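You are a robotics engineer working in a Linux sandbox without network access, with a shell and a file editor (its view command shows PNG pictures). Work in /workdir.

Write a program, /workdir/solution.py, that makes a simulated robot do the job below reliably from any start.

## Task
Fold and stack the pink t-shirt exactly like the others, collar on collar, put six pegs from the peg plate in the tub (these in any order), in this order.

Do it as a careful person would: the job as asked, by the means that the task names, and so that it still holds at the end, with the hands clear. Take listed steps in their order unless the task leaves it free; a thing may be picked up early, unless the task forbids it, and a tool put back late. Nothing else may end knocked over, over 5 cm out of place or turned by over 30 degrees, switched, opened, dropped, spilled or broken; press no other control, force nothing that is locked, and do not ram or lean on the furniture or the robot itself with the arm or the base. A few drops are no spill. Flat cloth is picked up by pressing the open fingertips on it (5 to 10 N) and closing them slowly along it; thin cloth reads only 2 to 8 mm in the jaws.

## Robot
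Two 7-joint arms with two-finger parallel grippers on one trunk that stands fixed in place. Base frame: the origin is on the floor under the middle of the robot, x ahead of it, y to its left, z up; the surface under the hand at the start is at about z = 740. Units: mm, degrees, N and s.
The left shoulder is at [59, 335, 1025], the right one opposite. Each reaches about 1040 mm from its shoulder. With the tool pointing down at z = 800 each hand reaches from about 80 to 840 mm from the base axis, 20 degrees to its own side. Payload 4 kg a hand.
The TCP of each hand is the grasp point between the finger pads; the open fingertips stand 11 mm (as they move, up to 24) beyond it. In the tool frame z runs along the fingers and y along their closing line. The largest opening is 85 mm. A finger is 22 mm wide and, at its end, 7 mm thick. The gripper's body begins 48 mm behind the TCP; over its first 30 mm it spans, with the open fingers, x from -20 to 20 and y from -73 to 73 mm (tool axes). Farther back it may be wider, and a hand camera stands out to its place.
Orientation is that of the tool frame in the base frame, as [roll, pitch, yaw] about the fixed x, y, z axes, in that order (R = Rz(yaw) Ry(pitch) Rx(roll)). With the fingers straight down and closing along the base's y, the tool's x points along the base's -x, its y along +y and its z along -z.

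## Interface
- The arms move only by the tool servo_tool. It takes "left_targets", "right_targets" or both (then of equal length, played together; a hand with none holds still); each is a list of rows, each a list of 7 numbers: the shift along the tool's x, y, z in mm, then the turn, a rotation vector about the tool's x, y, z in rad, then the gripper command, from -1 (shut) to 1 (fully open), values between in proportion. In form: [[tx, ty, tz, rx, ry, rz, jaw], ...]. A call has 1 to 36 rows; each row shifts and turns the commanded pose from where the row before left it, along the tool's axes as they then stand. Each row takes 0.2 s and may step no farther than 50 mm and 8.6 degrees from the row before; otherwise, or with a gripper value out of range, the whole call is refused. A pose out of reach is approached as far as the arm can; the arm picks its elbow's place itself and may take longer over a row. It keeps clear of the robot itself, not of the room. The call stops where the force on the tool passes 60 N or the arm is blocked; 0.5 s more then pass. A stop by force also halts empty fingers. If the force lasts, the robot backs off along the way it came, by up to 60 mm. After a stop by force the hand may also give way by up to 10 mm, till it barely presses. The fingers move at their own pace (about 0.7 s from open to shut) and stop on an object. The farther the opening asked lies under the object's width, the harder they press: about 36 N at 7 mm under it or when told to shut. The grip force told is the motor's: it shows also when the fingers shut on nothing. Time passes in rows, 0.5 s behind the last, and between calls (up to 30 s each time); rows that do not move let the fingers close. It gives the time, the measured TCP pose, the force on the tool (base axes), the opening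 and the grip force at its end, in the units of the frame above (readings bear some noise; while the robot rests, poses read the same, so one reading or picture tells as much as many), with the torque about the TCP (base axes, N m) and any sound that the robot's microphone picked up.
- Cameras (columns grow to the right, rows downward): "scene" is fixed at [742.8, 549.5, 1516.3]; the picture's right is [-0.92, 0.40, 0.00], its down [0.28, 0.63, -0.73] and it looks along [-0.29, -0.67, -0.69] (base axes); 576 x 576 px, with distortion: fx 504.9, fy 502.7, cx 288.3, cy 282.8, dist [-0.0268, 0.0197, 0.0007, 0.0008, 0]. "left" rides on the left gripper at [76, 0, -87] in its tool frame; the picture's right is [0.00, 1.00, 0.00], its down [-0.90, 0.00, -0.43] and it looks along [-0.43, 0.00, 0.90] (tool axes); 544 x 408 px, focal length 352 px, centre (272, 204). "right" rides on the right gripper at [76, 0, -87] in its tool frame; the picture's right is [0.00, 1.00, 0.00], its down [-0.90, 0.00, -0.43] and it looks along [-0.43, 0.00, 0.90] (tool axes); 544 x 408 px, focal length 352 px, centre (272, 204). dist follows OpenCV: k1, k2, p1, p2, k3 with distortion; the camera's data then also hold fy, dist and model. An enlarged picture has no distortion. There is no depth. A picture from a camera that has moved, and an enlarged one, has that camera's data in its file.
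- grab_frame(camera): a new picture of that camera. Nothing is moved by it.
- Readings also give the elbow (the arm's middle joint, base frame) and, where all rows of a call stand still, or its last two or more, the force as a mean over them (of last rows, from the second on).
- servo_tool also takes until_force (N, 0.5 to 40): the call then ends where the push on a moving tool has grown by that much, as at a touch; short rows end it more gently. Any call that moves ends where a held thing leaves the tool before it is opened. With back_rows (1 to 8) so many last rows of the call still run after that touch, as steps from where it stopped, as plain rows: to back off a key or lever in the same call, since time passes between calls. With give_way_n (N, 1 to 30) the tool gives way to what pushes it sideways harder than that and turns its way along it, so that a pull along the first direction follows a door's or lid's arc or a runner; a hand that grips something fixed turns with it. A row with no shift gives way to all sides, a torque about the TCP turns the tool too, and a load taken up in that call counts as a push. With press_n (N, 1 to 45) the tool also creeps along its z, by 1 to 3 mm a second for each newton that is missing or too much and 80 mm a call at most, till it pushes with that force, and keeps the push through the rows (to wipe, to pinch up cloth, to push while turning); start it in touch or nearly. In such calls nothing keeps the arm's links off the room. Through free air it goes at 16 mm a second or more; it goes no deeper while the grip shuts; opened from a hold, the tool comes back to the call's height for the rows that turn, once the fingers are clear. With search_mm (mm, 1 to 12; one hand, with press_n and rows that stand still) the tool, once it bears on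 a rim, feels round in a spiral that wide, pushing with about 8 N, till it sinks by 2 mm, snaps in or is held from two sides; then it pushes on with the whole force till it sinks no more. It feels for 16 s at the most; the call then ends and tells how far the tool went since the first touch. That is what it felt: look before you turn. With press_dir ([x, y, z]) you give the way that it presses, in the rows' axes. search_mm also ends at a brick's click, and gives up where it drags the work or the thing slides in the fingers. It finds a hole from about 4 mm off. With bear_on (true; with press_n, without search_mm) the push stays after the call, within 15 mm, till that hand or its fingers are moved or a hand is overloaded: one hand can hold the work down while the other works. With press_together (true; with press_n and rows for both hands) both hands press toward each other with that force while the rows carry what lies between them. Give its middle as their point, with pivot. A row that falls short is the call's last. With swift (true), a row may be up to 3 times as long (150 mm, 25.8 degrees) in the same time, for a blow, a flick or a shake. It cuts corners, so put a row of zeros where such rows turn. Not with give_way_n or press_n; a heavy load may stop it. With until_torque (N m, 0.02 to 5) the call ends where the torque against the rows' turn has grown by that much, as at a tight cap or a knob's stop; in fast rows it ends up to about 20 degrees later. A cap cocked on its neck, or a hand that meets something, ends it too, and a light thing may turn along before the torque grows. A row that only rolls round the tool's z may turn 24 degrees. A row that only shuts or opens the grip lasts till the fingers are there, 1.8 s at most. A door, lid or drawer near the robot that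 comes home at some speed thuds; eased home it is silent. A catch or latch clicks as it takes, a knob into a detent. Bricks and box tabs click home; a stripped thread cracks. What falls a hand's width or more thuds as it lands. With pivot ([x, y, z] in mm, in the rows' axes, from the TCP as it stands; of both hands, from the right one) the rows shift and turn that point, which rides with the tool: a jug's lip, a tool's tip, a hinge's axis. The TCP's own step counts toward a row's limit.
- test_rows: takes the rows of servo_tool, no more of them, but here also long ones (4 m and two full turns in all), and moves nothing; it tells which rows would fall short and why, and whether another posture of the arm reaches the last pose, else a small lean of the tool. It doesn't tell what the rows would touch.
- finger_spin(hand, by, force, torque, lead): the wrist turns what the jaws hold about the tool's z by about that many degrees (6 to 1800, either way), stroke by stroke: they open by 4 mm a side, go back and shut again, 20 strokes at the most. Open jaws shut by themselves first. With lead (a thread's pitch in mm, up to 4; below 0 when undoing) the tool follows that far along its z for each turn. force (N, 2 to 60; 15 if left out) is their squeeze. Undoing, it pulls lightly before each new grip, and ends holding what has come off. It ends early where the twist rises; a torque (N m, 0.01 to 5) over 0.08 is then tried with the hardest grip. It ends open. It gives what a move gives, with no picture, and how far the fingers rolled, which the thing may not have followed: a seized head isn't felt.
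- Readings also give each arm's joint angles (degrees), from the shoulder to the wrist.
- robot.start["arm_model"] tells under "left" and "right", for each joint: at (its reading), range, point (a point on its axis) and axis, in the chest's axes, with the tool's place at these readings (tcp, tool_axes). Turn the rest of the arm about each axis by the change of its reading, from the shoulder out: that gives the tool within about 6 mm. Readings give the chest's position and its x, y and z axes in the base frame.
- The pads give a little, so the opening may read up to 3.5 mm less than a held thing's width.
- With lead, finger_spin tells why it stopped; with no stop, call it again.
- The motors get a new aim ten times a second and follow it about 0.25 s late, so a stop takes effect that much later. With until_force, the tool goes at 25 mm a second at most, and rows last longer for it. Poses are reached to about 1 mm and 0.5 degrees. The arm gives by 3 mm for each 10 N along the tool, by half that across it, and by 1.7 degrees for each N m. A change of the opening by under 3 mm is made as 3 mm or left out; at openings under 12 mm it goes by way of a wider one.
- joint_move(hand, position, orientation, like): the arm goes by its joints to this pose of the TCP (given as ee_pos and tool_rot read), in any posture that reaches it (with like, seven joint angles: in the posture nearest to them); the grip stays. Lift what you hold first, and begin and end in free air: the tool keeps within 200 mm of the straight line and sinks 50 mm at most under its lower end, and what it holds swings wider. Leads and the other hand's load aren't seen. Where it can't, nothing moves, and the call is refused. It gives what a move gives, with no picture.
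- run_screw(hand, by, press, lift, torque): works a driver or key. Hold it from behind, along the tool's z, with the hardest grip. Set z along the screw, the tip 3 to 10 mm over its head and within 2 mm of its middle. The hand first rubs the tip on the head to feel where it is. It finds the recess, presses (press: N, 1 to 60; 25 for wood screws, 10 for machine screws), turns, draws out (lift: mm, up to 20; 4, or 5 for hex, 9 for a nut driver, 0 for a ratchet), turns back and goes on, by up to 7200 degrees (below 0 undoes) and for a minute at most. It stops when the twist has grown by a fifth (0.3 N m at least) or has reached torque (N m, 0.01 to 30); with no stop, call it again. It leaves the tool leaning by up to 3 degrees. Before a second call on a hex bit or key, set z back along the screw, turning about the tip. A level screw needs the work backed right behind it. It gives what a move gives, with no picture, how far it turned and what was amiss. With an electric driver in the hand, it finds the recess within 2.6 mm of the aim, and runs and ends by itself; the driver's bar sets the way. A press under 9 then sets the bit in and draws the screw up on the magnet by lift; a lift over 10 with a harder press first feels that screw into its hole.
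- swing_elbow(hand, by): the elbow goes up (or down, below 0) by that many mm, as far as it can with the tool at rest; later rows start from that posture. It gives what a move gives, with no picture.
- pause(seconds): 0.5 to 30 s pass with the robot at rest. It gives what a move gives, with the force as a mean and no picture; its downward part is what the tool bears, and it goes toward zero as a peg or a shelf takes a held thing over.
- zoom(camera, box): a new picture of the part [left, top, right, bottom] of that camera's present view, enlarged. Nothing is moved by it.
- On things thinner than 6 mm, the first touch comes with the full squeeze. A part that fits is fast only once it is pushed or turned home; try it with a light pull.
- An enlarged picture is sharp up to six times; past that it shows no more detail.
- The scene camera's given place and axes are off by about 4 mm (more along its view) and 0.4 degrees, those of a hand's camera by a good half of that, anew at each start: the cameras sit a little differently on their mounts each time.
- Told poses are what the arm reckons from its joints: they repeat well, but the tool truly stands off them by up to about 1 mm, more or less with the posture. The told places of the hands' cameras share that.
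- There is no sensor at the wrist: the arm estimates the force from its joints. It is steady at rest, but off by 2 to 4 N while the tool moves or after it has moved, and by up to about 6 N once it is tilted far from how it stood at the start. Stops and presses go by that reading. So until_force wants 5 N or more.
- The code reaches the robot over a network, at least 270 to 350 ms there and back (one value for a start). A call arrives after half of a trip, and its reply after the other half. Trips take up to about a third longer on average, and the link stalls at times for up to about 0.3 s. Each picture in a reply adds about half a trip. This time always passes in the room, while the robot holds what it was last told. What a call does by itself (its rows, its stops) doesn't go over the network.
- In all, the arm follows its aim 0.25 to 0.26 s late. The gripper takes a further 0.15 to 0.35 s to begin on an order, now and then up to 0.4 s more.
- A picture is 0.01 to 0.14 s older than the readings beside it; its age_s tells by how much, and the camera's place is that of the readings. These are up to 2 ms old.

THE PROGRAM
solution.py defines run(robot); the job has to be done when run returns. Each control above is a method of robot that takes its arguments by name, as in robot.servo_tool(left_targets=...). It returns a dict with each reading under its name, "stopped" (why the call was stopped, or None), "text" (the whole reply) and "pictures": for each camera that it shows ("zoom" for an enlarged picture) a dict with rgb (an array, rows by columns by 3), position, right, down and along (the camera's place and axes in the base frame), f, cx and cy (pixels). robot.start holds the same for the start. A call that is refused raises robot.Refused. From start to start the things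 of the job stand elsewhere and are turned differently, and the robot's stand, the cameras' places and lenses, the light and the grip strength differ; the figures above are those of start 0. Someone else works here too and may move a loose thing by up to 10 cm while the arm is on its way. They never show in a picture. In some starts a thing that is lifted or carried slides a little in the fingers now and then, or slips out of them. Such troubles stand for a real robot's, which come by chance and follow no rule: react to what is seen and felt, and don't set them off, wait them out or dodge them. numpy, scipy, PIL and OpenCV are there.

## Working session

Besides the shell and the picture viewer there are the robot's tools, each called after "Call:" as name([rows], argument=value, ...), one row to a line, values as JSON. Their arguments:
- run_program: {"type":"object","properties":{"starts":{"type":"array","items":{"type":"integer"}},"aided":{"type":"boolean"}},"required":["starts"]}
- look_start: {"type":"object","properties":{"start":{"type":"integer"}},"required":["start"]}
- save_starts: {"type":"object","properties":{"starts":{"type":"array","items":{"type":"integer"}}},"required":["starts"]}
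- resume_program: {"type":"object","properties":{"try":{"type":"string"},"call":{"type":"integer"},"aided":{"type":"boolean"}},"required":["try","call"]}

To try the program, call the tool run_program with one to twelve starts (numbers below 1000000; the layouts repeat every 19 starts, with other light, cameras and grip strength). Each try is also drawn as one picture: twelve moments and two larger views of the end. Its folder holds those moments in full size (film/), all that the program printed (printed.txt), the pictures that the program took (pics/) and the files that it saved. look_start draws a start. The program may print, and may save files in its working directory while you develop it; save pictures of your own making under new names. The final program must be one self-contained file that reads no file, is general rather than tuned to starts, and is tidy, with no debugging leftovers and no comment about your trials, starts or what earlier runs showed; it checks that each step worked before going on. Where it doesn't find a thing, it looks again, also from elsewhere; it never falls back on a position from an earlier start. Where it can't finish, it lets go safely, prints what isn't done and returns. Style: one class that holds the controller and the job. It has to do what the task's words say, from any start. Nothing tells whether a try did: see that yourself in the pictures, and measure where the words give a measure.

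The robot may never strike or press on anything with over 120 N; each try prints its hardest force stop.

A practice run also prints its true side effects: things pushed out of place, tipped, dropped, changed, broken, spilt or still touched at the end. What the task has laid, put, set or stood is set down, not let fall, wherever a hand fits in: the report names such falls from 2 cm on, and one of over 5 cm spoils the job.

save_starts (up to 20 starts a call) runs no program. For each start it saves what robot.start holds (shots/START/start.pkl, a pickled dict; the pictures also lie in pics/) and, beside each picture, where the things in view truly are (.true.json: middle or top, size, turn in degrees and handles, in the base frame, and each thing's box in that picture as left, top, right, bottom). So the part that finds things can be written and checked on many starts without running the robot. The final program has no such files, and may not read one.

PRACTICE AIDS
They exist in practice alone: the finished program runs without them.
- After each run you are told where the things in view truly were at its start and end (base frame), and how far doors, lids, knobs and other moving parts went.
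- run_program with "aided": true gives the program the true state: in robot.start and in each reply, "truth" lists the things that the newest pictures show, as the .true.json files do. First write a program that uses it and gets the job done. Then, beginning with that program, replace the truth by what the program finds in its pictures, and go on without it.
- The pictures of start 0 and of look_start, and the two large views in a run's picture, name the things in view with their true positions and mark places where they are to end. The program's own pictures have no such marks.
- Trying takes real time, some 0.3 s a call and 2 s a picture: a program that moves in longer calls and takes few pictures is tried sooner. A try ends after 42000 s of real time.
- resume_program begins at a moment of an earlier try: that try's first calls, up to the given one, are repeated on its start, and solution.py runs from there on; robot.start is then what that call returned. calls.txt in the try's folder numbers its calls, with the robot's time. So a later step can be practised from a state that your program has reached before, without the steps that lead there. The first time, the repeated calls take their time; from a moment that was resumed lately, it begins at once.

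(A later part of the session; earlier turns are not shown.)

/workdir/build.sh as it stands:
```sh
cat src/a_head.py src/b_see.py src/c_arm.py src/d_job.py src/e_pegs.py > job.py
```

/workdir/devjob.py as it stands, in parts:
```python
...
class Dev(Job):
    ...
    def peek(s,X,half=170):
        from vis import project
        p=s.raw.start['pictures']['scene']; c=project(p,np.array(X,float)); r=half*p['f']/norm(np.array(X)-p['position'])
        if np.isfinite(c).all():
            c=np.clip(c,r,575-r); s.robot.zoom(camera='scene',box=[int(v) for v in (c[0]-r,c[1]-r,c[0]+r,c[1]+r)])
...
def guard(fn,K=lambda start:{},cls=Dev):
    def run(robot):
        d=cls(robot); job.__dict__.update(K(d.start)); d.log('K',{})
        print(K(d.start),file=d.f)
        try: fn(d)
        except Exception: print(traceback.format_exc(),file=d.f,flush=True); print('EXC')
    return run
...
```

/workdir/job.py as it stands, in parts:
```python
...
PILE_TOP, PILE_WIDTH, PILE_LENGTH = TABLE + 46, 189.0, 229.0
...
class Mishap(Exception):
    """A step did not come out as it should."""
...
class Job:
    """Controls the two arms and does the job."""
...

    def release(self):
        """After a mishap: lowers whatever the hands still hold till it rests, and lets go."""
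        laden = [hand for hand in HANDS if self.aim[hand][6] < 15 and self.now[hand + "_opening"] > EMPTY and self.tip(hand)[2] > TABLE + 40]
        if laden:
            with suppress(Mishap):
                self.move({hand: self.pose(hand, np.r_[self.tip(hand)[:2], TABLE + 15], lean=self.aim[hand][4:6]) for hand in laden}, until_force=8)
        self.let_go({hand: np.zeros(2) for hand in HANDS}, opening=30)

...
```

```bash
cd /workdir; cat src/e_pegs.py; cat devjob.py
```

```text
    # ------------------------------------------------------------ pegs

    def see_tub(self):
        for _ in range(3):
            point = np.r_[self.search(find_tub, "the tub"), TUB_RIM]
            guess = find_tub(self.view(self.best_hand(point), point, 520))
            if guess is not None:
                return guess
            self.views.clear()
        raise Mishap("the tub was not found")

    def loose_pegs(self, picture, tub):
        return [peg for peg in find_pegs(picture) if TUB_RADIUS + 8 < norm(peg[:2] - tub) < 520]

    def peg_pose(self, hand, peg, height, opening):
        out = outward(hand, peg)
        az = out + wrap(peg[2] - out, 180)
        return self.pose(hand, np.r_[peg[:2], PEG_FOOT + height], az, opening, shun=(az - 90, az + 90))

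    def check_peg(self, hand):
        if self.now[hand + "_opening"] < PEG_HELD:
            raise Miss("the peg is not in the fingers")

    def take_peg(self, hand, peg, tub):
        """Hovers over the peg till it lies still under the fingers, then grips it across its middle."""
        for _ in range(4):
            hover = self.peg_pose(hand, peg, 125, 31)
            self.move({hand: [shifted(self.aim[hand], (0, 0, max(0, hover[2] - self.aim[hand][2]))), hover]})
            seen = self.loose_pegs(self.picture(hand), tub)
            if not seen:
                raise Miss("a peg is not where it was")
            nearest = min(seen, key=lambda other: norm(other[:2] - peg[:2]))
            peg, off = nearest, norm(nearest[:2] - peg[:2])
            if off < 14:
                break
        grip = self.peg_pose(hand, peg, 4, 31)
        self.log("peg", peg, off)
        self.move({hand: shifted(grip, (0, 0, 26))})
        if not self.move({hand: grip}, 12, until_force=10) and self.tip(hand)[2] > PEG_FOOT + 10:
            self.move({hand: shifted(grip, (0, 0, 120))})
            raise Miss("the fingers landed on something beside a peg")
        self.move({hand: shifted(self.aim[hand], opening=PEG_GRIP)})
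        self.move({hand: shifted(self.aim[hand], (0, 0, 125))}, 35)
        self.check_peg(hand)
        return peg

    def put_peg(self, hand, peg, tub, count):
        """Lowers the held peg into the tub, where pegs lie in crossed layers of two. Gives the tub's place."""
        layer, side = divmod(min(count, PEGS - 1), 2)
        width, tilt = self.now[hand + "_opening"], self.aim[hand][4:6] @ unit(self.aim[hand][3])
        az = outward(hand, tub) + (35 if layer % 2 else -35)
        height = 80
        for _ in range(6):
            self.move({hand: self.pose(hand, np.r_[tub, TUB_RIM + height], az, lean=tilt * unit(az))})
            self.check_peg(hand)
            seen = find_tub(self.picture(hand))
            if seen is not None and height == 80 and norm(seen - tub) < 20:
                break
            tub, height = (tub, min(height + 150, 380)) if seen is None else (seen, 80)
        else:
            self.move({hand: self.peg_pose(hand, peg, 125, PEG_GRIP)})
            raise Mishap("the tub was not found")
        tub = seen
        spot = tub + (20 * side - 10) * unit(az + 90)
        height = max(TUB_FLOOR + layer * PEG_HEIGHT + 5, TUB_RIM - 58)
        down = self.pose(hand, np.r_[spot, height], az, lean=tilt * unit(az))
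        self.log("tub", tub, "layer", layer)
        self.move({hand: [shifted(down, (0, 0, TUB_RIM + 20 - height)), shifted(down, (0, 0, 28))]}, 35)
        self.move({hand: down}, 10, until_force=6)
        opened = shifted(self.aim[hand], opening=width + 7)
        self.move({hand: [opened, opened, (shifted(opened, (0, 0, 25)), 12), shifted(opened, (0, 0, 130))]})
        return tub

    def see_pegs(self, row, tub):
        """The hand for the pegs at a place, and the pegs that it sees there, in the order of their row."""
        hand = self.best_hand(np.r_[row, PEG_FOOT], np.r_[tub, TUB_FLOOR])
        pegs = self.loose_pegs(self.view(hand, np.r_[row, PEG_FOOT], 520), tub)
        self.log("pegs", len(pegs), hand)
        return hand, sorted(pegs, key=lambda peg: peg[:2] @ unit(pegs[0][2] + 90))

    def do_pegs(self):
        """Goes on till six pegs are put in and none is seen lying outside the tub."""
        tub, row, count = self.see_tub(), None, 0
        for _ in range(PEGS + 4):
            if row is None:
                row = self.search(lambda picture: self.loose_pegs(picture, tub) or None, f"peg number {count + 1}")[0][:2]
            hand, pegs = self.see_pegs(row, tub)
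            if not pegs and count >= PEGS:
                return
            row = np.mean(pegs, 0)[:2] if pegs else None
            self.views.clear()
            try:
                for peg in pegs:
                    tub = self.put_peg(hand, self.take_peg(hand, peg, tub), tub, count)
                    count += 1
            except Miss as miss:
                self.log("MISHAP", miss)
        raise Mishap("some still lie outside the tub")

    # ------------------------------------------------------------ the job

    def run(self):
        for name, step in (("folding and stacking the pink shirt", self.do_shirt), ("putting the pegs in the tub", self.do_pegs)):
            try:
                step()
            except (Mishap, self.robot.Refused) as mishap:
                self.release()
                print(f"Not done: {name} ({mishap})")


def run(robot):
    Job(robot).run()
import os,re,time,pickle,traceback,sys,numpy as np,cv2
from job import *
import job
class Spy:
    def __init__(s,robot,d): s.r=robot; s.d=d; s.Refused=robot.Refused; s.start=robot.start
    def __getattr__(s,n):
        def call(**k):
            try: r=getattr(s.r,n)(**k)
            except s.Refused as e: s.d.log('REFUSED',n,str(e)[:200]); raise
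            s.d.after(n,k,r); return r
        return call
def stage():
    f=sys._getframe(); names=[]
    while f:
        if f.f_code.co_filename.endswith('job.py') and 'devjob' not in f.f_code.co_filename: names.append(f.f_code.co_name)
        f=f.f_back
    return [n for n in names[::-1] if n not in('run','do_shirt','move','picture','view_patch','view','retry','<lambda>','flatten','fold_sides','<listcomp>','<dictcomp>')]
class Dev(Job):
    def __init__(s,robot,K=None):
        s.t0=time.time(); s.f=open('log.txt','a'); s.start=int(re.search(r'start(\d+)',os.getcwd()).group(1)); s.np=0; s.nc=0; s.truth={}; s.raw=robot
        Job.__init__(s,Spy(robot,s))
    def log(s,*a):
        def fm(x):
            if isinstance(x,dict): return '{'+' '.join(k[0]+fm(v) for k,v in x.items())+'}'
            if isinstance(x,(list,tuple,np.ndarray)): return '['+' '.join(map(fm,x))+']'
            if isinstance(x,(float,np.floating)): return f'{x:.2f}' if abs(x)<1.5 else f'{x:.0f}'
            return str(x)
        print('>',*map(fm,a),file=s.f,flush=True)
    def after(s,n,k,l):
        s.nc+=1; st=stage(); i=lambda v:' '.join(str(int(round(x))) for x in v)
        for t in l.get('truth') or []: s.truth[t['name']]=t
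        if n in('grab_frame','zoom'):
            p=next(iter(l['pictures'].values())); name=f'p{s.np:02d}_{st[0] if st else "dev"}'; s.np+=1
            pickle.dump({'pic':p,'truth':l.get('truth'),'plan':s.plan,'pile':s.pile,'frame':s.frame,'stage':st},open(name+'.pkl','wb'))
            t=s.truth.get('pink t-shirt'); print(f'{s.nc:3d} PIC',name,('C '+', '.join(i(c) for c in t['own_corners']+[t['neck'],t['centre']])+f" top{t['top_z']:.0f} open{t['lies_open']}") if t and 'peg' not in name else '',file=s.f,flush=True); return
        msg=[(l['stopped'] or '')[:100]]+[k[:12]+':'+str(v)[:140] for k,v in l.items() if 'out of reach' in k or 'sound' in k]
        hs=[h for h in HANDS if h+'_targets' in k or k.get('hand')==h] or HANDS
        print(f"{s.nc:3d} {time.time()-s.t0:4.0f} t{l['time_s']:5.1f} {n[:2]} {'.'.join(x[:9] for x in st):20}",*(f"|{h[0]} {i(l[h+'_ee_pos'])} F {i(l[h+'_contact_force'])} o{l[h+'_opening']:.1f} J {i(l[h+'_joint angles'][::2])}" for h in hs),*msg,file=s.f,flush=True)
    def peek(s,X,half=170):
        from vis import project
        p=s.raw.start['pictures']['scene']; c=project(p,np.array(X,float)); r=half*p['f']/norm(np.array(X)-p['position'])
        if np.isfinite(c).all():
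            c=np.clip(c,r,575-r); s.robot.zoom(camera='scene',box=[int(v) for v in (c[0]-r,c[1]-r,c[0]+r,c[1]+r)])
    def peek_hang(s):
        t=(s.tip('left')+s.tip('right'))/2; s.peek(t-(0,0,100),220)
def guard(fn,K=lambda start:{},cls=Dev):
    def run(robot):
        d=cls(robot); job.__dict__.update(K(d.start)); d.log('K',{})
        print(K(d.start),file=d.f)
        try: fn(d)
        except Exception: print(traceback.format_exc(),file=d.f,flush=True); print('EXC')
    return run
def restore(d,folder):
    """dev only: rebuild what the survey of an earlier try found"""
    import glob
    D=[pickle.load(open(f,'rb')) for f in sorted(glob.glob(f'/workdir/runs/{folder}/p*survey.pkl'))]
    for x in D: d.chart(x['pic'])
    L=pickle.load(open(sorted(glob.glob(f'/workdir/runs/{folder}/p*see_shirt.pkl'))[0],'rb'))
    d.plan,d.pile=L['plan'],L['pile']; d.folder=d.best_hand(*(d.spot(u,v) for u in(-150,150) for v in(100,400)))
```

```bash
cd /workdir; python3 - <<'E'
s=open('devjob.py').read()
if 'def release' not in s:
    s=s.replace("    def peek(s,X","    def release(s):\n        print('RELEASE',traceback.format_exc()[-700:],file=s.f,flush=True); Job.release(s)\n    def peek(s,X")
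    open('devjob.py','w').write(s)
E
cat > solution.py <<'E'
import sys; sys.path.insert(0,'/workdir'); from devjob import *
def go(d):
    d.run()
    d.peek(np.r_[d.pile[:2],PILE_TOP],200)
run=guard(go)
E
cat > strip.py <<'E'
"""job.py without its log lines -> final.py"""
import re
lines=[l for l in open('job.py').read().split('\n') if not re.match(r'\s*self\.log\(',l)]
s='\n'.join(lines).replace('except Miss as miss:\n            raise Mishap("some','XX')
open('final.py','w').write(s)
compile(s,'final.py','exec')
E
sh build.sh; python3 fake.py 0 2>&1 | tail -5
```

```text
Not done: folding and stacking the pink shirt (the tray would not move)
Not done: putting the pegs in the tub (some still lie outside the tub)
0 517
```

Call:
run_program(starts=[228,229,230,232,233,234,235,238,239,243,253,258])

```text
start 228: the program ran to its end; ended at 540 s after 217 calls; force stops 0; side effects: none; picture: runs/020_start228/film.png
truly, at the start (base frame, mm): pink t-shirt middle [868.0, -22.0, 772.0], its own corners (two of the hem, then the upper outer ends) [[947.0, -19.0, 741.0], [875.0, -26.0, 741.0], [820.0, 77.0, 741.0], [922.0, -100.0, 741.0]], the middle of its top edge [784.0, 2.0, 745.0], 20% lying open; peg middle [449.0, 68.0, 752.0], turned -159.0 degrees; tub top [640.0, 22.0, 744.0], turned -6.0 degrees; peg middle [443.0, 107.0, 752.0], turned 18.0 degrees; peg middle [497.0, -36.0, 752.0], turned 21.0 degrees; peg middle [476.0, -3.0, 752.0], turned -161.0 degrees; peg middle [470.0, 36.0, 752.0], turned 25.0 degrees; peg middle [422.0, 139.0, 752.0], turned -156.0 degrees; grooved post middle [600.0, 315.0, 829.0], turned -90.0 degrees; grooved post middle [600.0, 365.0, 829.0], turned -90.0 degrees; corner knob middle [520.0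, 310.0, 752.0], turned -90.0 degrees; grooved post middle [600.0, 415.0, 829.0], turned -90.0 degrees; corner knob middle [520.0, 365.0, 752.0], turned -90.0 degrees; top frame middle [400.0, 320.0, 745.0], turned -90.0 degrees; peg plate middle [460.0, 52.0, 745.0], turned -159.0 degrees; tub middle [640.0, 22.0, 778.0], turned -6.0 degrees
truly, at the end (base frame, mm): pink t-shirt middle [479.0, -739.0, 802.0], its own corners (two of the hem, then the upper outer ends) [[529.0, -660.0, 793.0], [569.0, -784.0, 787.0], [502.0, -697.0, 813.0], [513.0, -762.0, 796.0]], the middle of its top edge [596.0, -705.0, 787.0], 28% lying open; peg middle [634.0, 12.0, 752.0], turned -64.0 degrees; tub top [643.0, 20.0, 744.0], turned -9.0 degrees; peg middle [648.0, 24.0, 752.0], turned 116.0 degrees; peg middle [647.0, 11.0, 768.0], turned 8.0 degrees; peg middle [640.0, 33.0, 768.0], turned -175.0 degrees; peg middle [637.0, 16.0, 784.0], turned -63.0 degrees; peg middle [654.0, 25.0, 784.0], turned 111.0 degrees; peg plate middle [460.0, 52.0, 745.0], turned -159.0 degrees

start 229: the program ran to its end; ended at 529 s after 208 calls; force stops 0; side effects: none; picture: runs/020_start229/film.png
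truly, at the start (base frame, mm): pink t-shirt middle [765.0, -65.0, 772.0], its own corners (two of the hem, then the upper outer ends) [[844.0, -64.0, 741.0], [771.0, -69.0, 741.0], [719.0, 36.0, 741.0], [816.0, -144.0, 741.0]], the middle of its top edge [682.0, -39.0, 745.0], 21% lying open; peg middle [393.0, -45.0, 752.0], turned -165.0 degrees; tub top [590.0, -16.0, 744.0], turned -11.0 degrees; peg middle [389.0, -6.0, 752.0], turned 18.0 degrees; peg middle [412.0, -79.0, 752.0], turned 21.0 degrees; peg middle [365.0, 66.0, 752.0], turned 16.0 degrees; peg middle [345.0, 99.0, 752.0], turned -162.0 degrees; peg middle [369.0, 27.0, 752.0], turned -158.0 degrees; grooved post middle [550.0, 315.0, 829.0], turned -90.0 degrees; tub middle [590.0, -16.0, 778.0], turned -11.0 degrees; grooved post middle [550.0, 365.0, 829.0], turned -90.0 degrees; peg plate middle [379.0, 10.0, 745.0], turned 18.0 degrees; corner knob middle [470.0, 310.0, 752.0], turned -90.0 degrees; top frame middle [350.0, 320.0, 745.0], turned -90.0 degrees; grooved post middle [550.0, 415.0, 829.0], turned -90.0 degrees; corner knob middle [470.0, 365.0, 752.0], turned -90.0 degrees
truly, at the end (base frame, mm): pink t-shirt middle [430.0, -692.0, 802.0], its own corners (two of the hem, then the upper outer ends) [[532.0, -659.0, 793.0], [492.0, -771.0, 798.0], [458.0, -640.0, 811.0], [473.0, -690.0, 812.0]], the middle of its top edge [545.0, -708.0, 787.0], 26% lying open; peg middle [603.0, -30.0, 752.0], turned -6.0 degrees; tub top [599.0, -22.0, 744.0], turned -10.0 degrees; peg middle [597.0, -6.0, 753.0], turned -174.0 degrees; peg middle [612.0, -28.0, 768.0], turned 60.0 degrees; peg middle [596.0, -22.0, 769.0], turned -120.0 degrees; peg middle [604.0, -37.0, 784.0],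 turned -2.0 degrees; peg middle [602.0, -14.0, 785.0], turned 175.0 degrees; grooved post middle [550.0, 415.0, 829.0], turned -90.0 degrees; grooved post middle [550.0, 365.0, 829.0], turned -90.0 degrees; grooved post middle [550.0, 315.0, 829.0], turned -90.0 degrees; corner knob middle [470.0, 420.0, 752.0], turned -90.0 degrees; peg plate middle [379.0, 10.0, 745.0], turned 18.0 degrees; corner knob middle [470.0, 365.0, 752.0], turned -90.0 degrees; corner knob middle [470.0, 310.0, 752.0], turned -90.0 degrees

start 230: the program ran to its end; ended at 708 s after 264 calls; force stops 0; side effects: none; picture: runs/020_start230/film.png
truly, at the start (base frame, mm): pink t-shirt middle [784.0, 12.0, 772.0], its own corners (two of the hem, then the upper outer ends) [[863.0, 18.0, 741.0], [791.0, 8.0, 741.0], [732.0, 109.0, 741.0], [841.0, -64.0, 741.0]], the middle of its top edge [700.0, 32.0, 745.0], 21% lying open; peg middle [317.0, -101.0, 752.0], turned -17.0 degrees; tub top [597.0, 16.0, 744.0], turned 7.0 degrees; peg middle [348.0, 10.0, 752.0], turned 164.0 degrees; peg middle [374.0, 81.0, 752.0], turned 160.0 degrees; peg middle [323.0, -62.0, 752.0], turned 157.0 degrees; peg middle [343.0, -29.0, 752.0], turned -20.0 degrees; peg middle [368.0, 43.0, 752.0], turned -22.0 degrees; grooved post middle [550.0, 315.0, 829.0], turned -90.0 degrees; tub middle [597.0, 16.0, 778.0], turned 7.0 degrees; grooved post middle [550.0, 365.0, 829.0], turned -90.0 degrees; corner knob middle [470.0, 310.0, 752.0], turned -90.0 degrees; peg plate middle [346.0, -10.0, 745.0], turned -20.0 degrees; top frame middle [350.0, 320.0, 745.0], turned -90.0 degrees; grooved post middle [550.0, 415.0, 829.0], turned -90.0 degrees; corner knob middle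 [470.0, 365.0, 752.0], turned -90.0 degrees
truly, at the end (base frame, mm): pink t-shirt middle [413.0, -637.0, 804.0], its own corners (two of the hem, then the upper outer ends) [[531.0, -626.0, 787.0], [461.0, -691.0, 802.0], [459.0, -595.0, 811.0], [431.0, -670.0, 818.0]], the middle of its top edge [517.0, -675.0, 787.0], 25% lying open; peg middle [589.0, 2.0, 752.0], turned -67.0 degrees; peg middle [607.0, 17.0, 753.0], turned 126.0 degrees; peg middle [592.0, -10.0, 768.0], turned -8.0 degrees; peg middle [590.0, 8.0, 768.0], turned 171.0 degrees; peg middle [579.0, -3.0, 784.0], turned -66.0 degrees; peg middle [599.0, 10.0, 785.0], turned 112.0 degrees; folded blue t-shirt middle [426.0, -652.0, 775.0], turned -113.0 degrees; peg plate middle [346.0, -10.0, 745.0], turned -20.0 degrees; folded yellow t-shirt middle [435.0, -647.0, 754.0], turned -116.0 degrees; clothes tray middle [432.0, -650.0, 746.0], turned -114.0 degrees

start 232: the program ran to its end; ended at 508 s after 202 calls; force stops 0; side effects: none; picture: runs/020_start232/film.png
truly, at the start (base frame, mm): pink t-shirt middle [737.0, 226.0, 772.0], its own corners (two of the hem, then the upper outer ends) [[816.0, 215.0, 741.0], [743.0, 222.0, 741.0], [708.0, 333.0, 741.0], [776.0, 140.0, 741.0]], the middle of its top edge [659.0, 265.0, 745.0], 21% lying open; peg middle [352.0, 322.0, 752.0], turned 167.0 degrees; tub top [537.0, 311.0, 744.0], turned -1.0 degrees; peg middle [335.0, 248.0, 752.0], turned 171.0 degrees; peg middle [318.0, 174.0, 752.0], turned 164.0 degrees; peg middle [334.0, 209.0, 752.0], turned -13.0 degrees; peg middle [351.0, 283.0, 752.0], turned -15.0 degrees; peg middle [317.0, 135.0, 752.0], turned -10.0 degrees; grooved post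 middle [500.0, 565.0, 829.0], turned -90.0 degrees; grooved post middle [500.0, 615.0, 829.0], turned -90.0 degrees; grooved post middle [500.0, 665.0, 829.0], turned -90.0 degrees; corner knob middle [420.0, 560.0, 752.0], turned -90.0 degrees; corner knob middle [420.0, 615.0, 752.0], turned -90.0 degrees; corner knob middle [420.0, 670.0, 752.0], turned -90.0 degrees; top frame middle [300.0, 570.0, 745.0], turned -90.0 degrees; peg plate middle [335.0, 228.0, 745.0], turned -13.0 degrees
truly, at the end (base frame, mm): pink t-shirt middle [354.0, -439.0, 800.0], its own corners (two of the hem, then the upper outer ends) [[422.0, -387.0, 790.0], [417.0, -460.0, 797.0], [411.0, -412.0, 804.0], [395.0, -478.0, 809.0]], the middle of its top edge [479.0, -422.0, 787.0], 29% lying open; peg middle [534.0, 299.0, 752.0], turned -38.0 degrees; tub top [535.0, 307.0, 744.0], turned -1.0 degrees; peg middle [545.0, 320.0, 753.0], turned 142.0 degrees; peg middle [545.0, 295.0, 768.0], turned 29.0 degrees; peg middle [532.0, 308.0, 769.0], turned -154.0 degrees; peg middle [528.0, 292.0, 784.0], turned -36.0 degrees; peg middle [539.0, 313.0, 786.0], turned 142.0 degrees; peg plate middle [335.0, 228.0, 745.0], turned -13.0 degrees; folded blue t-shirt middle [366.0, -439.0, 775.0], turned -83.0 degrees; folded yellow t-shirt middle [378.0, -430.0, 754.0], turned -86.0 degrees; clothes tray middle [371.0, -434.0, 746.0], turned -84.0 degrees

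start 233: the program ran to its end; ended at 534 s after 209 calls; force stops 0; side effects: none; picture: runs/020_start233/film.png
truly, at the start (base frame, mm): pink t-shirt middle [833.0, 338.0, 772.0], its own corners (two of the hem, then the upper outer ends) [[913.0, 337.0, 741.0], [840.0, 334.0, 741.0], [791.0, 440.0, 741.0], [883.0, 257.0, 741.0]], the middle of its top edge [751.0, 367.0, 745.0], 20% lying open; peg middle [414.0, 311.0, 752.0], turned -168.0 degrees; tub top [643.0, 406.0, 744.0], turned -13.0 degrees; peg middle [378.0, 459.0, 752.0], turned -163.0 degrees; peg middle [413.0, 350.0, 752.0], turned 18.0 degrees; peg middle [395.0, 424.0, 752.0], turned 11.0 degrees; peg middle [431.0, 276.0, 752.0], turned 14.0 degrees; peg middle [396.0, 385.0, 752.0], turned -166.0 degrees; peg plate middle [405.0, 367.0, 745.0], turned -166.0 degrees; grooved post middle [600.0, 665.0, 829.0], turned -90.0 degrees; tub middle [643.0, 406.0, 778.0], turned -13.0 degrees; top frame middle [400.0, 670.0, 745.0], turned -90.0 degrees; corner knob middle [520.0, 660.0, 752.0], turned -90.0 degrees; grooved post middle [600.0, 715.0, 829.0], turned -90.0 degrees; corner knob middle [520.0, 715.0, 752.0], turned -90.0 degrees; grooved post middle [600.0, 765.0, 829.0], turned -90.0 degrees
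truly, at the end (base frame, mm): pink t-shirt middle [485.0, -394.0, 804.0], its own corners (two of the hem, then the upper outer ends) [[552.0, -384.0, 802.0], [544.0, -439.0, 799.0], [533.0, -363.0, 816.0], [522.0, -444.0, 811.0]], the middle of its top edge [595.0, -428.0, 787.0], 27% lying open; tub top [644.0, 400.0, 744.0], turned -14.0 degrees; peg middle [651.0, 416.0, 753.0], turned 158.0 degrees; peg middle [654.0, 390.0, 768.0], turned 37.0 degrees; peg middle [642.0, 402.0, 769.0], turned -143.0 degrees; peg middle [638.0, 385.0, 784.0], turned -27.0 degrees; peg middle [650.0, 405.0, 785.0], turned 151.0 degrees; folded blue t-shirt middle [492.0, -395.0, 775.0], turned -112.0 degrees; peg plate middle [405.0, 367.0, 745.0], turned -166.0 degrees; folded yellow t-shirt middle [501.0, -391.0, 754.0], turned -115.0 degrees; clothes tray middle [498.0, -393.0, 746.0], turned -114.0 degrees

start 234: the program ran to its end; ended at 610 s after 256 calls; force stops 0; side effects: none; picture: runs/020_start234/film.png
truly, at the start (base frame, mm): pink t-shirt middle [934.0, -156.0, 772.0], its own corners (two of the hem, then the upper outer ends) [[1012.0, -140.0, 741.0], [941.0, -158.0, 741.0], [872.0, -64.0, 741.0], [999.0, -224.0, 741.0]], the middle of its top edge [848.0, -145.0, 745.0], 21% lying open; peg middle [468.0, -137.0, 752.0], turned -1.0 degrees; peg middle [461.0, -213.0, 752.0], turned -5.0 degrees; peg middle [456.0, -174.0, 752.0], turned 173.0 degrees; peg middle [475.0, -62.0, 752.0], turned -8.0 degrees; peg middle [470.0, -23.0, 752.0], turned 178.0 degrees; peg middle [463.0, -99.0, 752.0], turned 175.0 degrees; grooved post middle [700.0, 165.0, 829.0], turned -90.0 degrees; grooved post middle [700.0, 215.0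, 829.0], turned -90.0 degrees; top frame middle [500.0, 170.0, 745.0], turned -90.0 degrees; corner knob middle [620.0, 160.0, 752.0], turned -90.0 degrees; grooved post middle [700.0, 265.0, 829.0], turned -90.0 degrees; corner knob middle [620.0, 215.0, 752.0], turned -90.0 degrees; corner knob middle [620.0, 270.0, 752.0], turned -90.0 degrees; peg plate middle [465.0, -118.0, 745.0], turned 175.0 degrees; tub middle [741.0, -193.0, 778.0], turned -13.0 degrees
truly, at the end (base frame, mm): pink t-shirt middle [597.0, -802.0, 799.0], its own corners (two of the hem, then the upper outer ends) [[664.0, -780.0, 787.0], [563.0, -879.0, 804.0], [668.0, -770.0, 798.0], [631.0, -842.0, 787.0]], the middle of its top edge [722.0, -825.0, 754.0], 30% lying open; peg middle [744.0, -188.0, 770.0], turned -141.0 degrees; peg middle [748.0, -209.0, 787.0], turned -29.0 degrees; peg middle [756.0, -182.0, 786.0], turned 152.0 degrees; peg plate middle [465.0, -118.0, 745.0], turned 175.0 degrees; grooved post middle [700.0, 265.0, 829.0], turned -90.0 degrees
Not done: folding and stacking the pink shirt (a place was out of reach)

start 235: the program ran to its end; ended at 486 s after 204 calls; force stops 0; side effects: none; picture: runs/020_start235/film.png
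truly, at the start (base frame, mm): pink t-shirt middle [768.0, 307.0, 772.0], its own corners (two of the hem, then the upper outer ends) [[847.0, 314.0, 741.0], [775.0, 303.0, 741.0], [715.0, 403.0, 741.0], [826.0, 232.0, 741.0]], the middle of its top edge [684.0, 326.0, 745.0], 21% lying open; peg middle [321.0, 401.0, 752.0], turned -174.0 degrees; peg middle [349.0, 213.0, 752.0], turned 9.0 degrees; peg middle [333.0, 364.0, 752.0], turned 4.0 degrees; peg middle [341.0, 289.0, 752.0], turned 6.0 degrees; peg middle [329.0, 325.0, 752.0], turned -170.0 degrees; peg middle [337.0, 250.0, 752.0], turned -177.0 degrees; grooved post middle [550.0, 615.0, 829.0], turned -90.0 degrees; grooved post middle [550.0, 665.0, 829.0], turned -90.0 degrees; grooved post middle [550.0, 715.0, 829.0], turned -90.0 degrees; corner knob middle [470.0, 610.0, 752.0], turned -90.0 degrees; corner knob middle [470.0, 665.0, 752.0], turned -90.0 degrees; corner knob middle [470.0, 720.0, 752.0], turned -90.0 degrees; top frame middle [350.0, 620.0, 745.0], turned -90.0 degrees; peg plate middle [335.0, 307.0, 745.0], turned 6.0 degrees; tub middle [601.0, 249.0, 778.0], turned -1.0 degrees
truly, at the end (base frame, mm): pink t-shirt middle [391.0, -399.0, 801.0], its own corners (two of the hem, then the upper outer ends) [[474.0, -345.0, 787.0], [453.0, -457.0, 797.0], [435.0, -350.0, 809.0], [421.0, -431.0, 799.0]], the middle of its top edge [515.0, -417.0, 788.0], 29% lying open; peg middle [602.0, 232.0, 768.0], turned 23.0 degrees; peg middle [593.0, 248.0, 769.0], turned -159.0 degrees; peg middle [585.0, 229.0, 784.0], turned -45.0 degrees; peg middle [601.0, 250.0, 786.0], turned 135.0 degrees; peg plate middle [335.0, 307.0, 745.0], turned 6.0 degrees; folded yellow t-shirt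 middle [410.0, -409.0, 754.0], turned -104.0 degrees; clothes tray middle [406.0, -403.0, 746.0], turned -102.0 degrees

start 238: the program ran to its end; ended at 503 s after 202 calls; force stops 0; side effects: none; picture: runs/020_start238/film.png
truly, at the start (base frame, mm): pink t-shirt middle [749.0, 424.0, 772.0], its own corners (two of the hem, then the upper outer ends) [[828.0, 428.0, 741.0], [755.0, 420.0, 741.0], [700.0, 523.0, 741.0], [803.0, 346.0, 741.0]], the middle of its top edge [665.0, 448.0, 745.0], 21% lying open; peg middle [369.0, 451.0, 752.0], turned -33.0 degrees; tub top [552.0, 426.0, 744.0], turned 1.0 degrees; peg middle [292.0, 320.0, 752.0], turned -30.0 degrees; peg middle [331.0, 385.0, 752.0], turned -26.0 degrees; peg middle [305.0, 357.0, 752.0], turned 148.0 degrees; peg middle [382.0, 488.0, 752.0], turned 153.0 degrees; peg middle [343.0, 422.0, 752.0], turned 150.0 degrees; grooved post middle [500.0, 765.0, 829.0], turned -90.0 degrees; grooved post middle [500.0, 815.0, 829.0], turned -90.0 degrees; corner knob middle [420.0, 760.0, 752.0], turned -90.0 degrees; grooved post middle [500.0, 865.0, 829.0], turned -90.0 degrees; tub middle [552.0, 426.0, 778.0], turned 1.0 degrees; folded blue t-shirt middle [364.0, -213.0, 775.0], turned -89.0 degrees; folded yellow t-shirt middle [374.0, -209.0, 754.0], turned -91.0 degrees; clothes tray middle [370.0, -208.0, 746.0], turned -90.0 degrees
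truly, at the end (base frame, mm): pink t-shirt middle [353.0, -223.0, 800.0], its own corners (two of the hem, then the upper outer ends) [[448.0, -149.0, 790.0], [421.0, -276.0, 805.0], [410.0, -187.0, 801.0], [377.0, -257.0, 805.0]], the middle of its top edge [475.0, -236.0, 787.0], 30% lying open; peg middle [555.0, 417.0, 752.0], turned -24.0 degrees; tub top [555.0, 422.0, 744.0], turned 2.0 degrees; peg middle [557.0, 436.0, 753.0], turned 163.0 degrees; peg middle [562.0, 412.0, 768.0], turned 49.0 degrees; peg middle [550.0, 426.0, 769.0], turned -131.0 degrees; peg middle [552.0, 407.0, 785.0], turned -21.0 degrees; peg middle [561.0, 432.0, 786.0], turned 152.0 degrees; folded blue t-shirt middle [369.0, -227.0, 775.0], turned -89.0 degrees; folded yellow t-shirt middle [379.0, -223.0, 754.0], turned -91.0 degrees; clothes tray middle [374.0, -222.0, 746.0], turned -90.0 degrees; peg plate middle [337.0, 404.0, 745.0], turned 150.0 degrees

start 239: the program ran to its end; ended at 665 s after 268 calls; force stops 0; side effects: none; picture: runs/020_start239/film.png
truly, at the start (base frame, mm): pink t-shirt middle [843.0, -287.0, 772.0], its own corners (two of the hem, then the upper outer ends) [[919.0, -264.0, 741.0], [851.0, -289.0, 741.0], [772.0, -202.0, 741.0], [914.0, -349.0, 741.0]], the middle of its top edge [756.0, -284.0, 745.0], 20% lying open; peg middle [405.0, -319.0, 752.0], turned 13.0 degrees; tub top [635.0, -279.0, 744.0], turned -5.0 degrees; peg middle [391.0, -244.0, 752.0], turned 10.0 degrees; peg middle [362.0, -134.0, 752.0], turned -170.0 degrees; peg middle [376.0, -208.0, 752.0], turned -166.0 degrees; peg middle [390.0, -283.0, 752.0], turned -173.0 degrees; peg middle [377.0, -169.0, 752.0], turned 8.0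 degrees; top frame middle [400.0, 70.0, 745.0], turned -90.0 degrees; grooved post middle [600.0, 65.0, 829.0], turned -90.0 degrees; corner knob middle [520.0, 60.0, 752.0], turned -90.0 degrees; grooved post middle [600.0, 115.0, 829.0], turned -90.0 degrees; peg plate middle [383.0, -226.0, 745.0], turned 10.0 degrees; corner knob middle [520.0, 115.0, 752.0], turned -90.0 degrees; tub middle [635.0, -279.0, 778.0], turned -5.0 degrees; grooved post middle [600.0, 165.0, 829.0], turned -90.0 degrees
truly, at the end (base frame, mm): pink t-shirt middle [460.0, -901.0, 801.0], its own corners (two of the hem, then the upper outer ends) [[485.0, -816.0, 796.0], [532.0, -901.0, 798.0], [524.0, -879.0, 810.0], [494.0, -901.0, 802.0]], the middle of its top edge [570.0, -856.0, 769.0], 28% lying open; tub top [645.0, -277.0, 744.0], turned -3.0 degrees; peg middle [655.0, -286.0, 768.0], turned 39.0 degrees; peg middle [644.0, -273.0, 769.0], turned -141.0 degrees; peg middle [640.0, -293.0, 785.0], turned -27.0 degrees; peg middle [650.0, -269.0, 786.0], turned 150.0 degrees; grooved post middle [600.0, 165.0, 829.0], turned -90.0 degrees; grooved post middle [600.0, 115.0, 829.0], turned -90.0 degrees; peg plate middle [383.0, -226.0, 745.0], turned 10.0 degrees; corner knob middle [520.0, 170.0, 752.0], turned -90.0 degrees; grooved post middle [600.0, 65.0, 829.0], turned -90.0 degrees; corner knob middle [520.0, 115.0, 752.0], turned -90.0 degrees

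start 243: the program ran to its end; ended at 527 s after 210 calls; force stops 0; side effects: none; picture: runs/020_start243/film.png
truly, at the start (base frame, mm): pink t-shirt middle [903.0, 109.0, 772.0], its own corners (two of the hem, then the upper outer ends) [[981.0, 100.0, 741.0], [909.0, 104.0, 741.0], [870.0, 214.0, 741.0], [944.0, 24.0, 741.0]], the middle of its top edge [823.0, 144.0, 745.0], 21% lying open; peg middle [420.0, 173.0, 752.0], turned 41.0 degrees; peg middle [524.0, 62.0, 752.0], turned 46.0 degrees; peg middle [472.0, 117.0, 752.0], turned 43.0 degrees; peg middle [388.0, 195.0, 752.0], turned -137.0 degrees; peg middle [492.0, 84.0, 752.0], turned -140.0 degrees; peg middle [440.0, 139.0, 752.0], turned -133.0 degrees; grooved post middle [650.0, 415.0, 829.0], turned -90.0 degrees; top frame middle [450.0, 420.0, 745.0], turned -90.0 degrees; peg plate middle [456.0, 128.0, 745.0], turned 43.0 degrees; corner knob middle [570.0, 410.0, 752.0], turned -90.0 degrees; grooved post middle [650.0, 465.0, 829.0], turned -90.0 degrees; corner knob middle [570.0, 465.0, 752.0], turned -90.0 degrees; grooved post middle [650.0, 515.0, 829.0], turned -90.0 degrees; tub middle [690.0, 129.0, 778.0], turned -9.0 degrees; corner knob middle [570.0, 520.0, 752.0], turned -90.0 degrees
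truly, at the end (base frame, mm): pink t-shirt middle [488.0, -585.0, 801.0], its own corners (two of the hem, then the upper outer ends) [[587.0, -533.0, 789.0], [571.0, -619.0, 791.0], [498.0, -528.0, 803.0], [510.0, -627.0, 801.0]], the middle of its top edge [601.0, -579.0, 787.0], 26% lying open; peg middle [683.0, 121.0, 752.0], turned -51.0 degrees; tub top [686.0, 128.0, 744.0], turned -8.0 degrees; peg middle [696.0, 139.0, 753.0], turned 131.0 degrees; peg middle [692.0, 114.0, 768.0], turned 15.0 degrees; peg middle [685.0, 131.0, 769.0], turned -165.0 degrees; peg middle [676.0, 114.0, 785.0], turned -51.0 degrees; peg middle [696.0, 132.0, 785.0], turned 127.0 degrees; grooved post middle [650.0, 415.0, 829.0], turned -90.0 degrees; grooved post middle [650.0, 465.0, 829.0], turned -90.0 degrees; grooved post middle [650.0, 515.0, 829.0], turned -90.0 degrees; corner knob middle [570.0, 410.0, 752.0], turned -90.0 degrees; corner knob middle [570.0, 465.0, 752.0], turned -90.0 degrees; corner knob middle [570.0, 520.0, 752.0], turned -90.0 degrees; top frame middle [450.0, 420.0, 745.0], turned -90.0 degrees

start 253: the program ran to its end; ended at 663 s after 268 calls; force stops 0; side effects: none; picture: runs/020_start253/film.png
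truly, at the start (base frame, mm): pink t-shirt middle [934.0, -155.0, 772.0], its own corners (two of the hem, then the upper outer ends) [[1012.0, -140.0, 741.0], [941.0, -158.0, 741.0], [872.0, -64.0, 741.0], [999.0, -224.0, 741.0]], the middle of its top edge [848.0, -144.0, 745.0], 21% lying open; peg middle [468.0, -137.0, 752.0], turned -1.0 degrees; peg middle [461.0, -213.0, 752.0], turned -5.0 degrees; peg middle [456.0, -174.0, 752.0], turned 173.0 degrees; peg middle [475.0, -61.0, 752.0], turned -8.0 degrees; peg middle [470.0, -23.0, 752.0], turned 178.0 degrees; peg middle [463.0, -98.0, 752.0], turned 175.0 degrees; top frame middle [500.0, 170.0, 745.0], turned -90.0 degrees; grooved post middle [700.0, 165.0, 829.0], turned -90.0 degrees; corner knob middle [620.0, 160.0, 752.0], turned -90.0 degrees; peg plate middle [465.0, -118.0, 745.0], turned 175.0 degrees; grooved post middle [700.0, 215.0, 829.0], turned -90.0 degrees; corner knob middle [620.0, 215.0, 752.0], turned -90.0 degrees; grooved post middle [700.0, 265.0, 829.0], turned -90.0 degrees; corner knob middle [620.0, 270.0, 752.0], turned -90.0 degrees; tub middle [741.0, -193.0, 778.0], turned -13.0 degrees
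truly, at the end (base frame, mm): pink t-shirt middle [568.0, -798.0, 800.0], its own corners (two of the hem, then the upper outer ends) [[647.0, -779.0, 787.0], [619.0, -852.0, 797.0], [612.0, -767.0, 806.0], [602.0, -839.0, 798.0]], the middle of its top edge [689.0, -846.0, 787.0], 29% lying open; peg middle [748.0, -179.0, 753.0], turned 168.0 degrees; peg middle [755.0, -208.0, 768.0], turned 42.0 degrees; peg middle [741.0, -198.0, 768.0], turned -141.0 degrees; peg middle [739.0, -212.0, 784.0], turned -21.0 degrees; peg middle [747.0, -186.0, 785.0], turned 156.0 degrees; peg plate middle [465.0, -118.0, 745.0], turned 175.0 degrees; grooved post middle [700.0, 265.0, 829.0], turned -90.0 degrees

start 258: the program ran to its end; ended at 592 s after 247 calls; force stops 0; side effects: none; picture: runs/020_start258/film.png
truly, at the start (base frame, mm): pink t-shirt middle [843.0, -287.0, 772.0], its own corners (two of the hem, then the upper outer ends) [[919.0, -264.0, 741.0], [851.0, -289.0, 741.0], [772.0, -202.0, 741.0], [914.0, -349.0, 741.0]], the middle of its top edge [756.0, -284.0, 745.0], 20% lying open; peg middle [405.0, -319.0, 752.0], turned 13.0 degrees; tub top [635.0, -279.0, 744.0], turned -5.0 degrees; peg middle [391.0, -244.0, 752.0], turned 10.0 degrees; peg middle [362.0, -134.0, 752.0], turned -170.0 degrees; peg middle [376.0, -208.0, 752.0], turned -166.0 degrees; peg middle [390.0, -283.0, 752.0], turned -173.0 degrees; peg middle [377.0, -169.0, 752.0], turned 8.0 degrees; grooved post middle [600.0, 65.0, 829.0], turned -90.0 degrees; grooved post middle [600.0, 115.0, 829.0], turned -90.0 degrees; corner knob middle [520.0, 60.0, 752.0], turned -90.0 degrees; grooved post middle [600.0, 165.0, 829.0], turned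 -90.0 degrees; corner knob middle [520.0, 115.0, 752.0], turned -90.0 degrees; tub middle [635.0, -279.0, 778.0], turned -5.0 degrees; top frame middle [400.0, 70.0, 745.0], turned -90.0 degrees; peg plate middle [383.0, -226.0, 745.0], turned 10.0 degrees
truly, at the end (base frame, mm): peg middle [638.0, -292.0, 752.0], turned -30.0 degrees; peg middle [644.0, -275.0, 752.0], turned 151.0 degrees; peg middle [650.0, -291.0, 768.0], turned 38.0 degrees; peg middle [634.0, -277.0, 768.0], turned -134.0 degrees; peg middle [636.0, -295.0, 784.0], turned -32.0 degrees; peg middle [644.0, -275.0, 784.0], turned 149.0 degrees; grooved post middle [600.0, 165.0, 829.0], turned -90.0 degrees; grooved post middle [600.0, 115.0, 829.0], turned -90.0 degrees; peg plate middle [383.0, -226.0, 745.0], turned 10.0 degrees; corner knob middle [520.0, 170.0, 752.0], turned -90.0 degrees; grooved post middle [600.0, 65.0, 829.0], turned -90.0 degrees; corner knob middle [520.0, 115.0, 752.0], turned -90.0 degrees
```

```bash
cd /workdir; cat tmp/fin.py; python3 tmp/fin.py 020; for s in runs/020_*; do echo $s; grep -c . $s/log.txt; grep -E "RELEASE|MISHAP|Miss|Mishap|REFUSED" $s/log.txt | cut -c1-150; done
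```

```text
# fin.py RUN [starts]: packet, stacked (ortho at z=804) and oblique scene view
import sys,glob; sys.path.insert(0,'/workdir')
from mm import *
run=sys.argv[1]; cols=[]; N=230
for r in sorted(glob.glob(f'runs/{run}_start*'),key=lambda r:int(r.split('start')[1])):
    s=r.split('start')[1]
    if sys.argv[2:] and s not in sys.argv[2:]: continue
    D=[pickle.load(open(f,'rb')) for f in sorted(glob.glob(r+'/p*.pkl'))]
    pk=[d for d in D if 'see_packet' in d['stage']]; st=[d for d in D if 'see_stack' in d['stage']]; pe=[d for d in D if d['pic']['rgb'].shape[:2]!=(408,544) or d['pic']['f']>420]
    if not pk: continue
    ims=[np.zeros((N,N,3),np.uint8) for _ in range(3)]
    ims[0]=cv2.resize(fortho(pk[-1]['pic'],pk[-1]['plan'],-160,160,-10,310,1,755),(N,N),interpolation=cv2.INTER_AREA)
    if st:
        d=st[-1]; im=fortho(d['pic'],d['pile']+[0,0,180],-160,160,-160,160,1,804); cv2.rectangle(im,(66,46),(254,274),(0,255,0),1); ims[1]=cv2.resize(im,(N,N),interpolation=cv2.INTER_AREA)
    if len(pe)>1: ims[2]=cv2.resize(pe[-1]['pic']['rgb'][:,:,::-1],(N,N),interpolation=cv2.INTER_AREA)
    cv2.putText(ims[0],s,(2,14),0,.5,(0,255,255),1); cols.append(np.vstack(ims))
    L=open(r+'/log.txt').read().split('\n'); print(s,*[l[2:].split('] ',1)[1] for l in L if l.startswith('> stacked')][-1:],*[l.split(' top')[1][:3] for l in L if 'stack C' in l][-1:])
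cv2.imwrite('tmp/v.png',np.hstack(cols))
228 [[12 0.24] [0.65 7]] fill 0.83
229 [[9 -0.72] [-11 -0.98]] fill 0.90
230 [[10 0.28] [-5 -10]] fill 0.89
232 [[4 -2] [-3 11]] fill 0.88
233 [[3 -9] [1.17 9]] fill 0.88
234
235 [[16 -2] [0.26 20]] fill 0.86
238 [[17 0.43] [0.89 5]] fill 0.86
239 [[6 -5] [-2 0.48]] fill 0.90
243 [[3 3] [1.25 -17]] fill 0.90
253 [[2 3] [0.31 4]] fill 0.90
258 [[7 -4] [-11 -4]] fill 0.87
runs/020_start228
268
runs/020_start229
259
runs/020_start230
329
RELEASE , in move
    raise Mishap("a place was out of reach")
job.Mishap: a place was out of reach
runs/020_start232
253
runs/020_start233
260
runs/020_start234
331
RELEASE , in move
    raise Mishap("a place was out of reach")
job.Mishap: a place was out of reach
RELEASE , in move
    raise Mishap("a place was out of reach")
job.Mishap: a place was out of reach
runs/020_start235
255
runs/020_start238
253
runs/020_start239
330
runs/020_start243
263
> MISHAP a peg is not where it was
runs/020_start253
330
runs/020_start258
304
```

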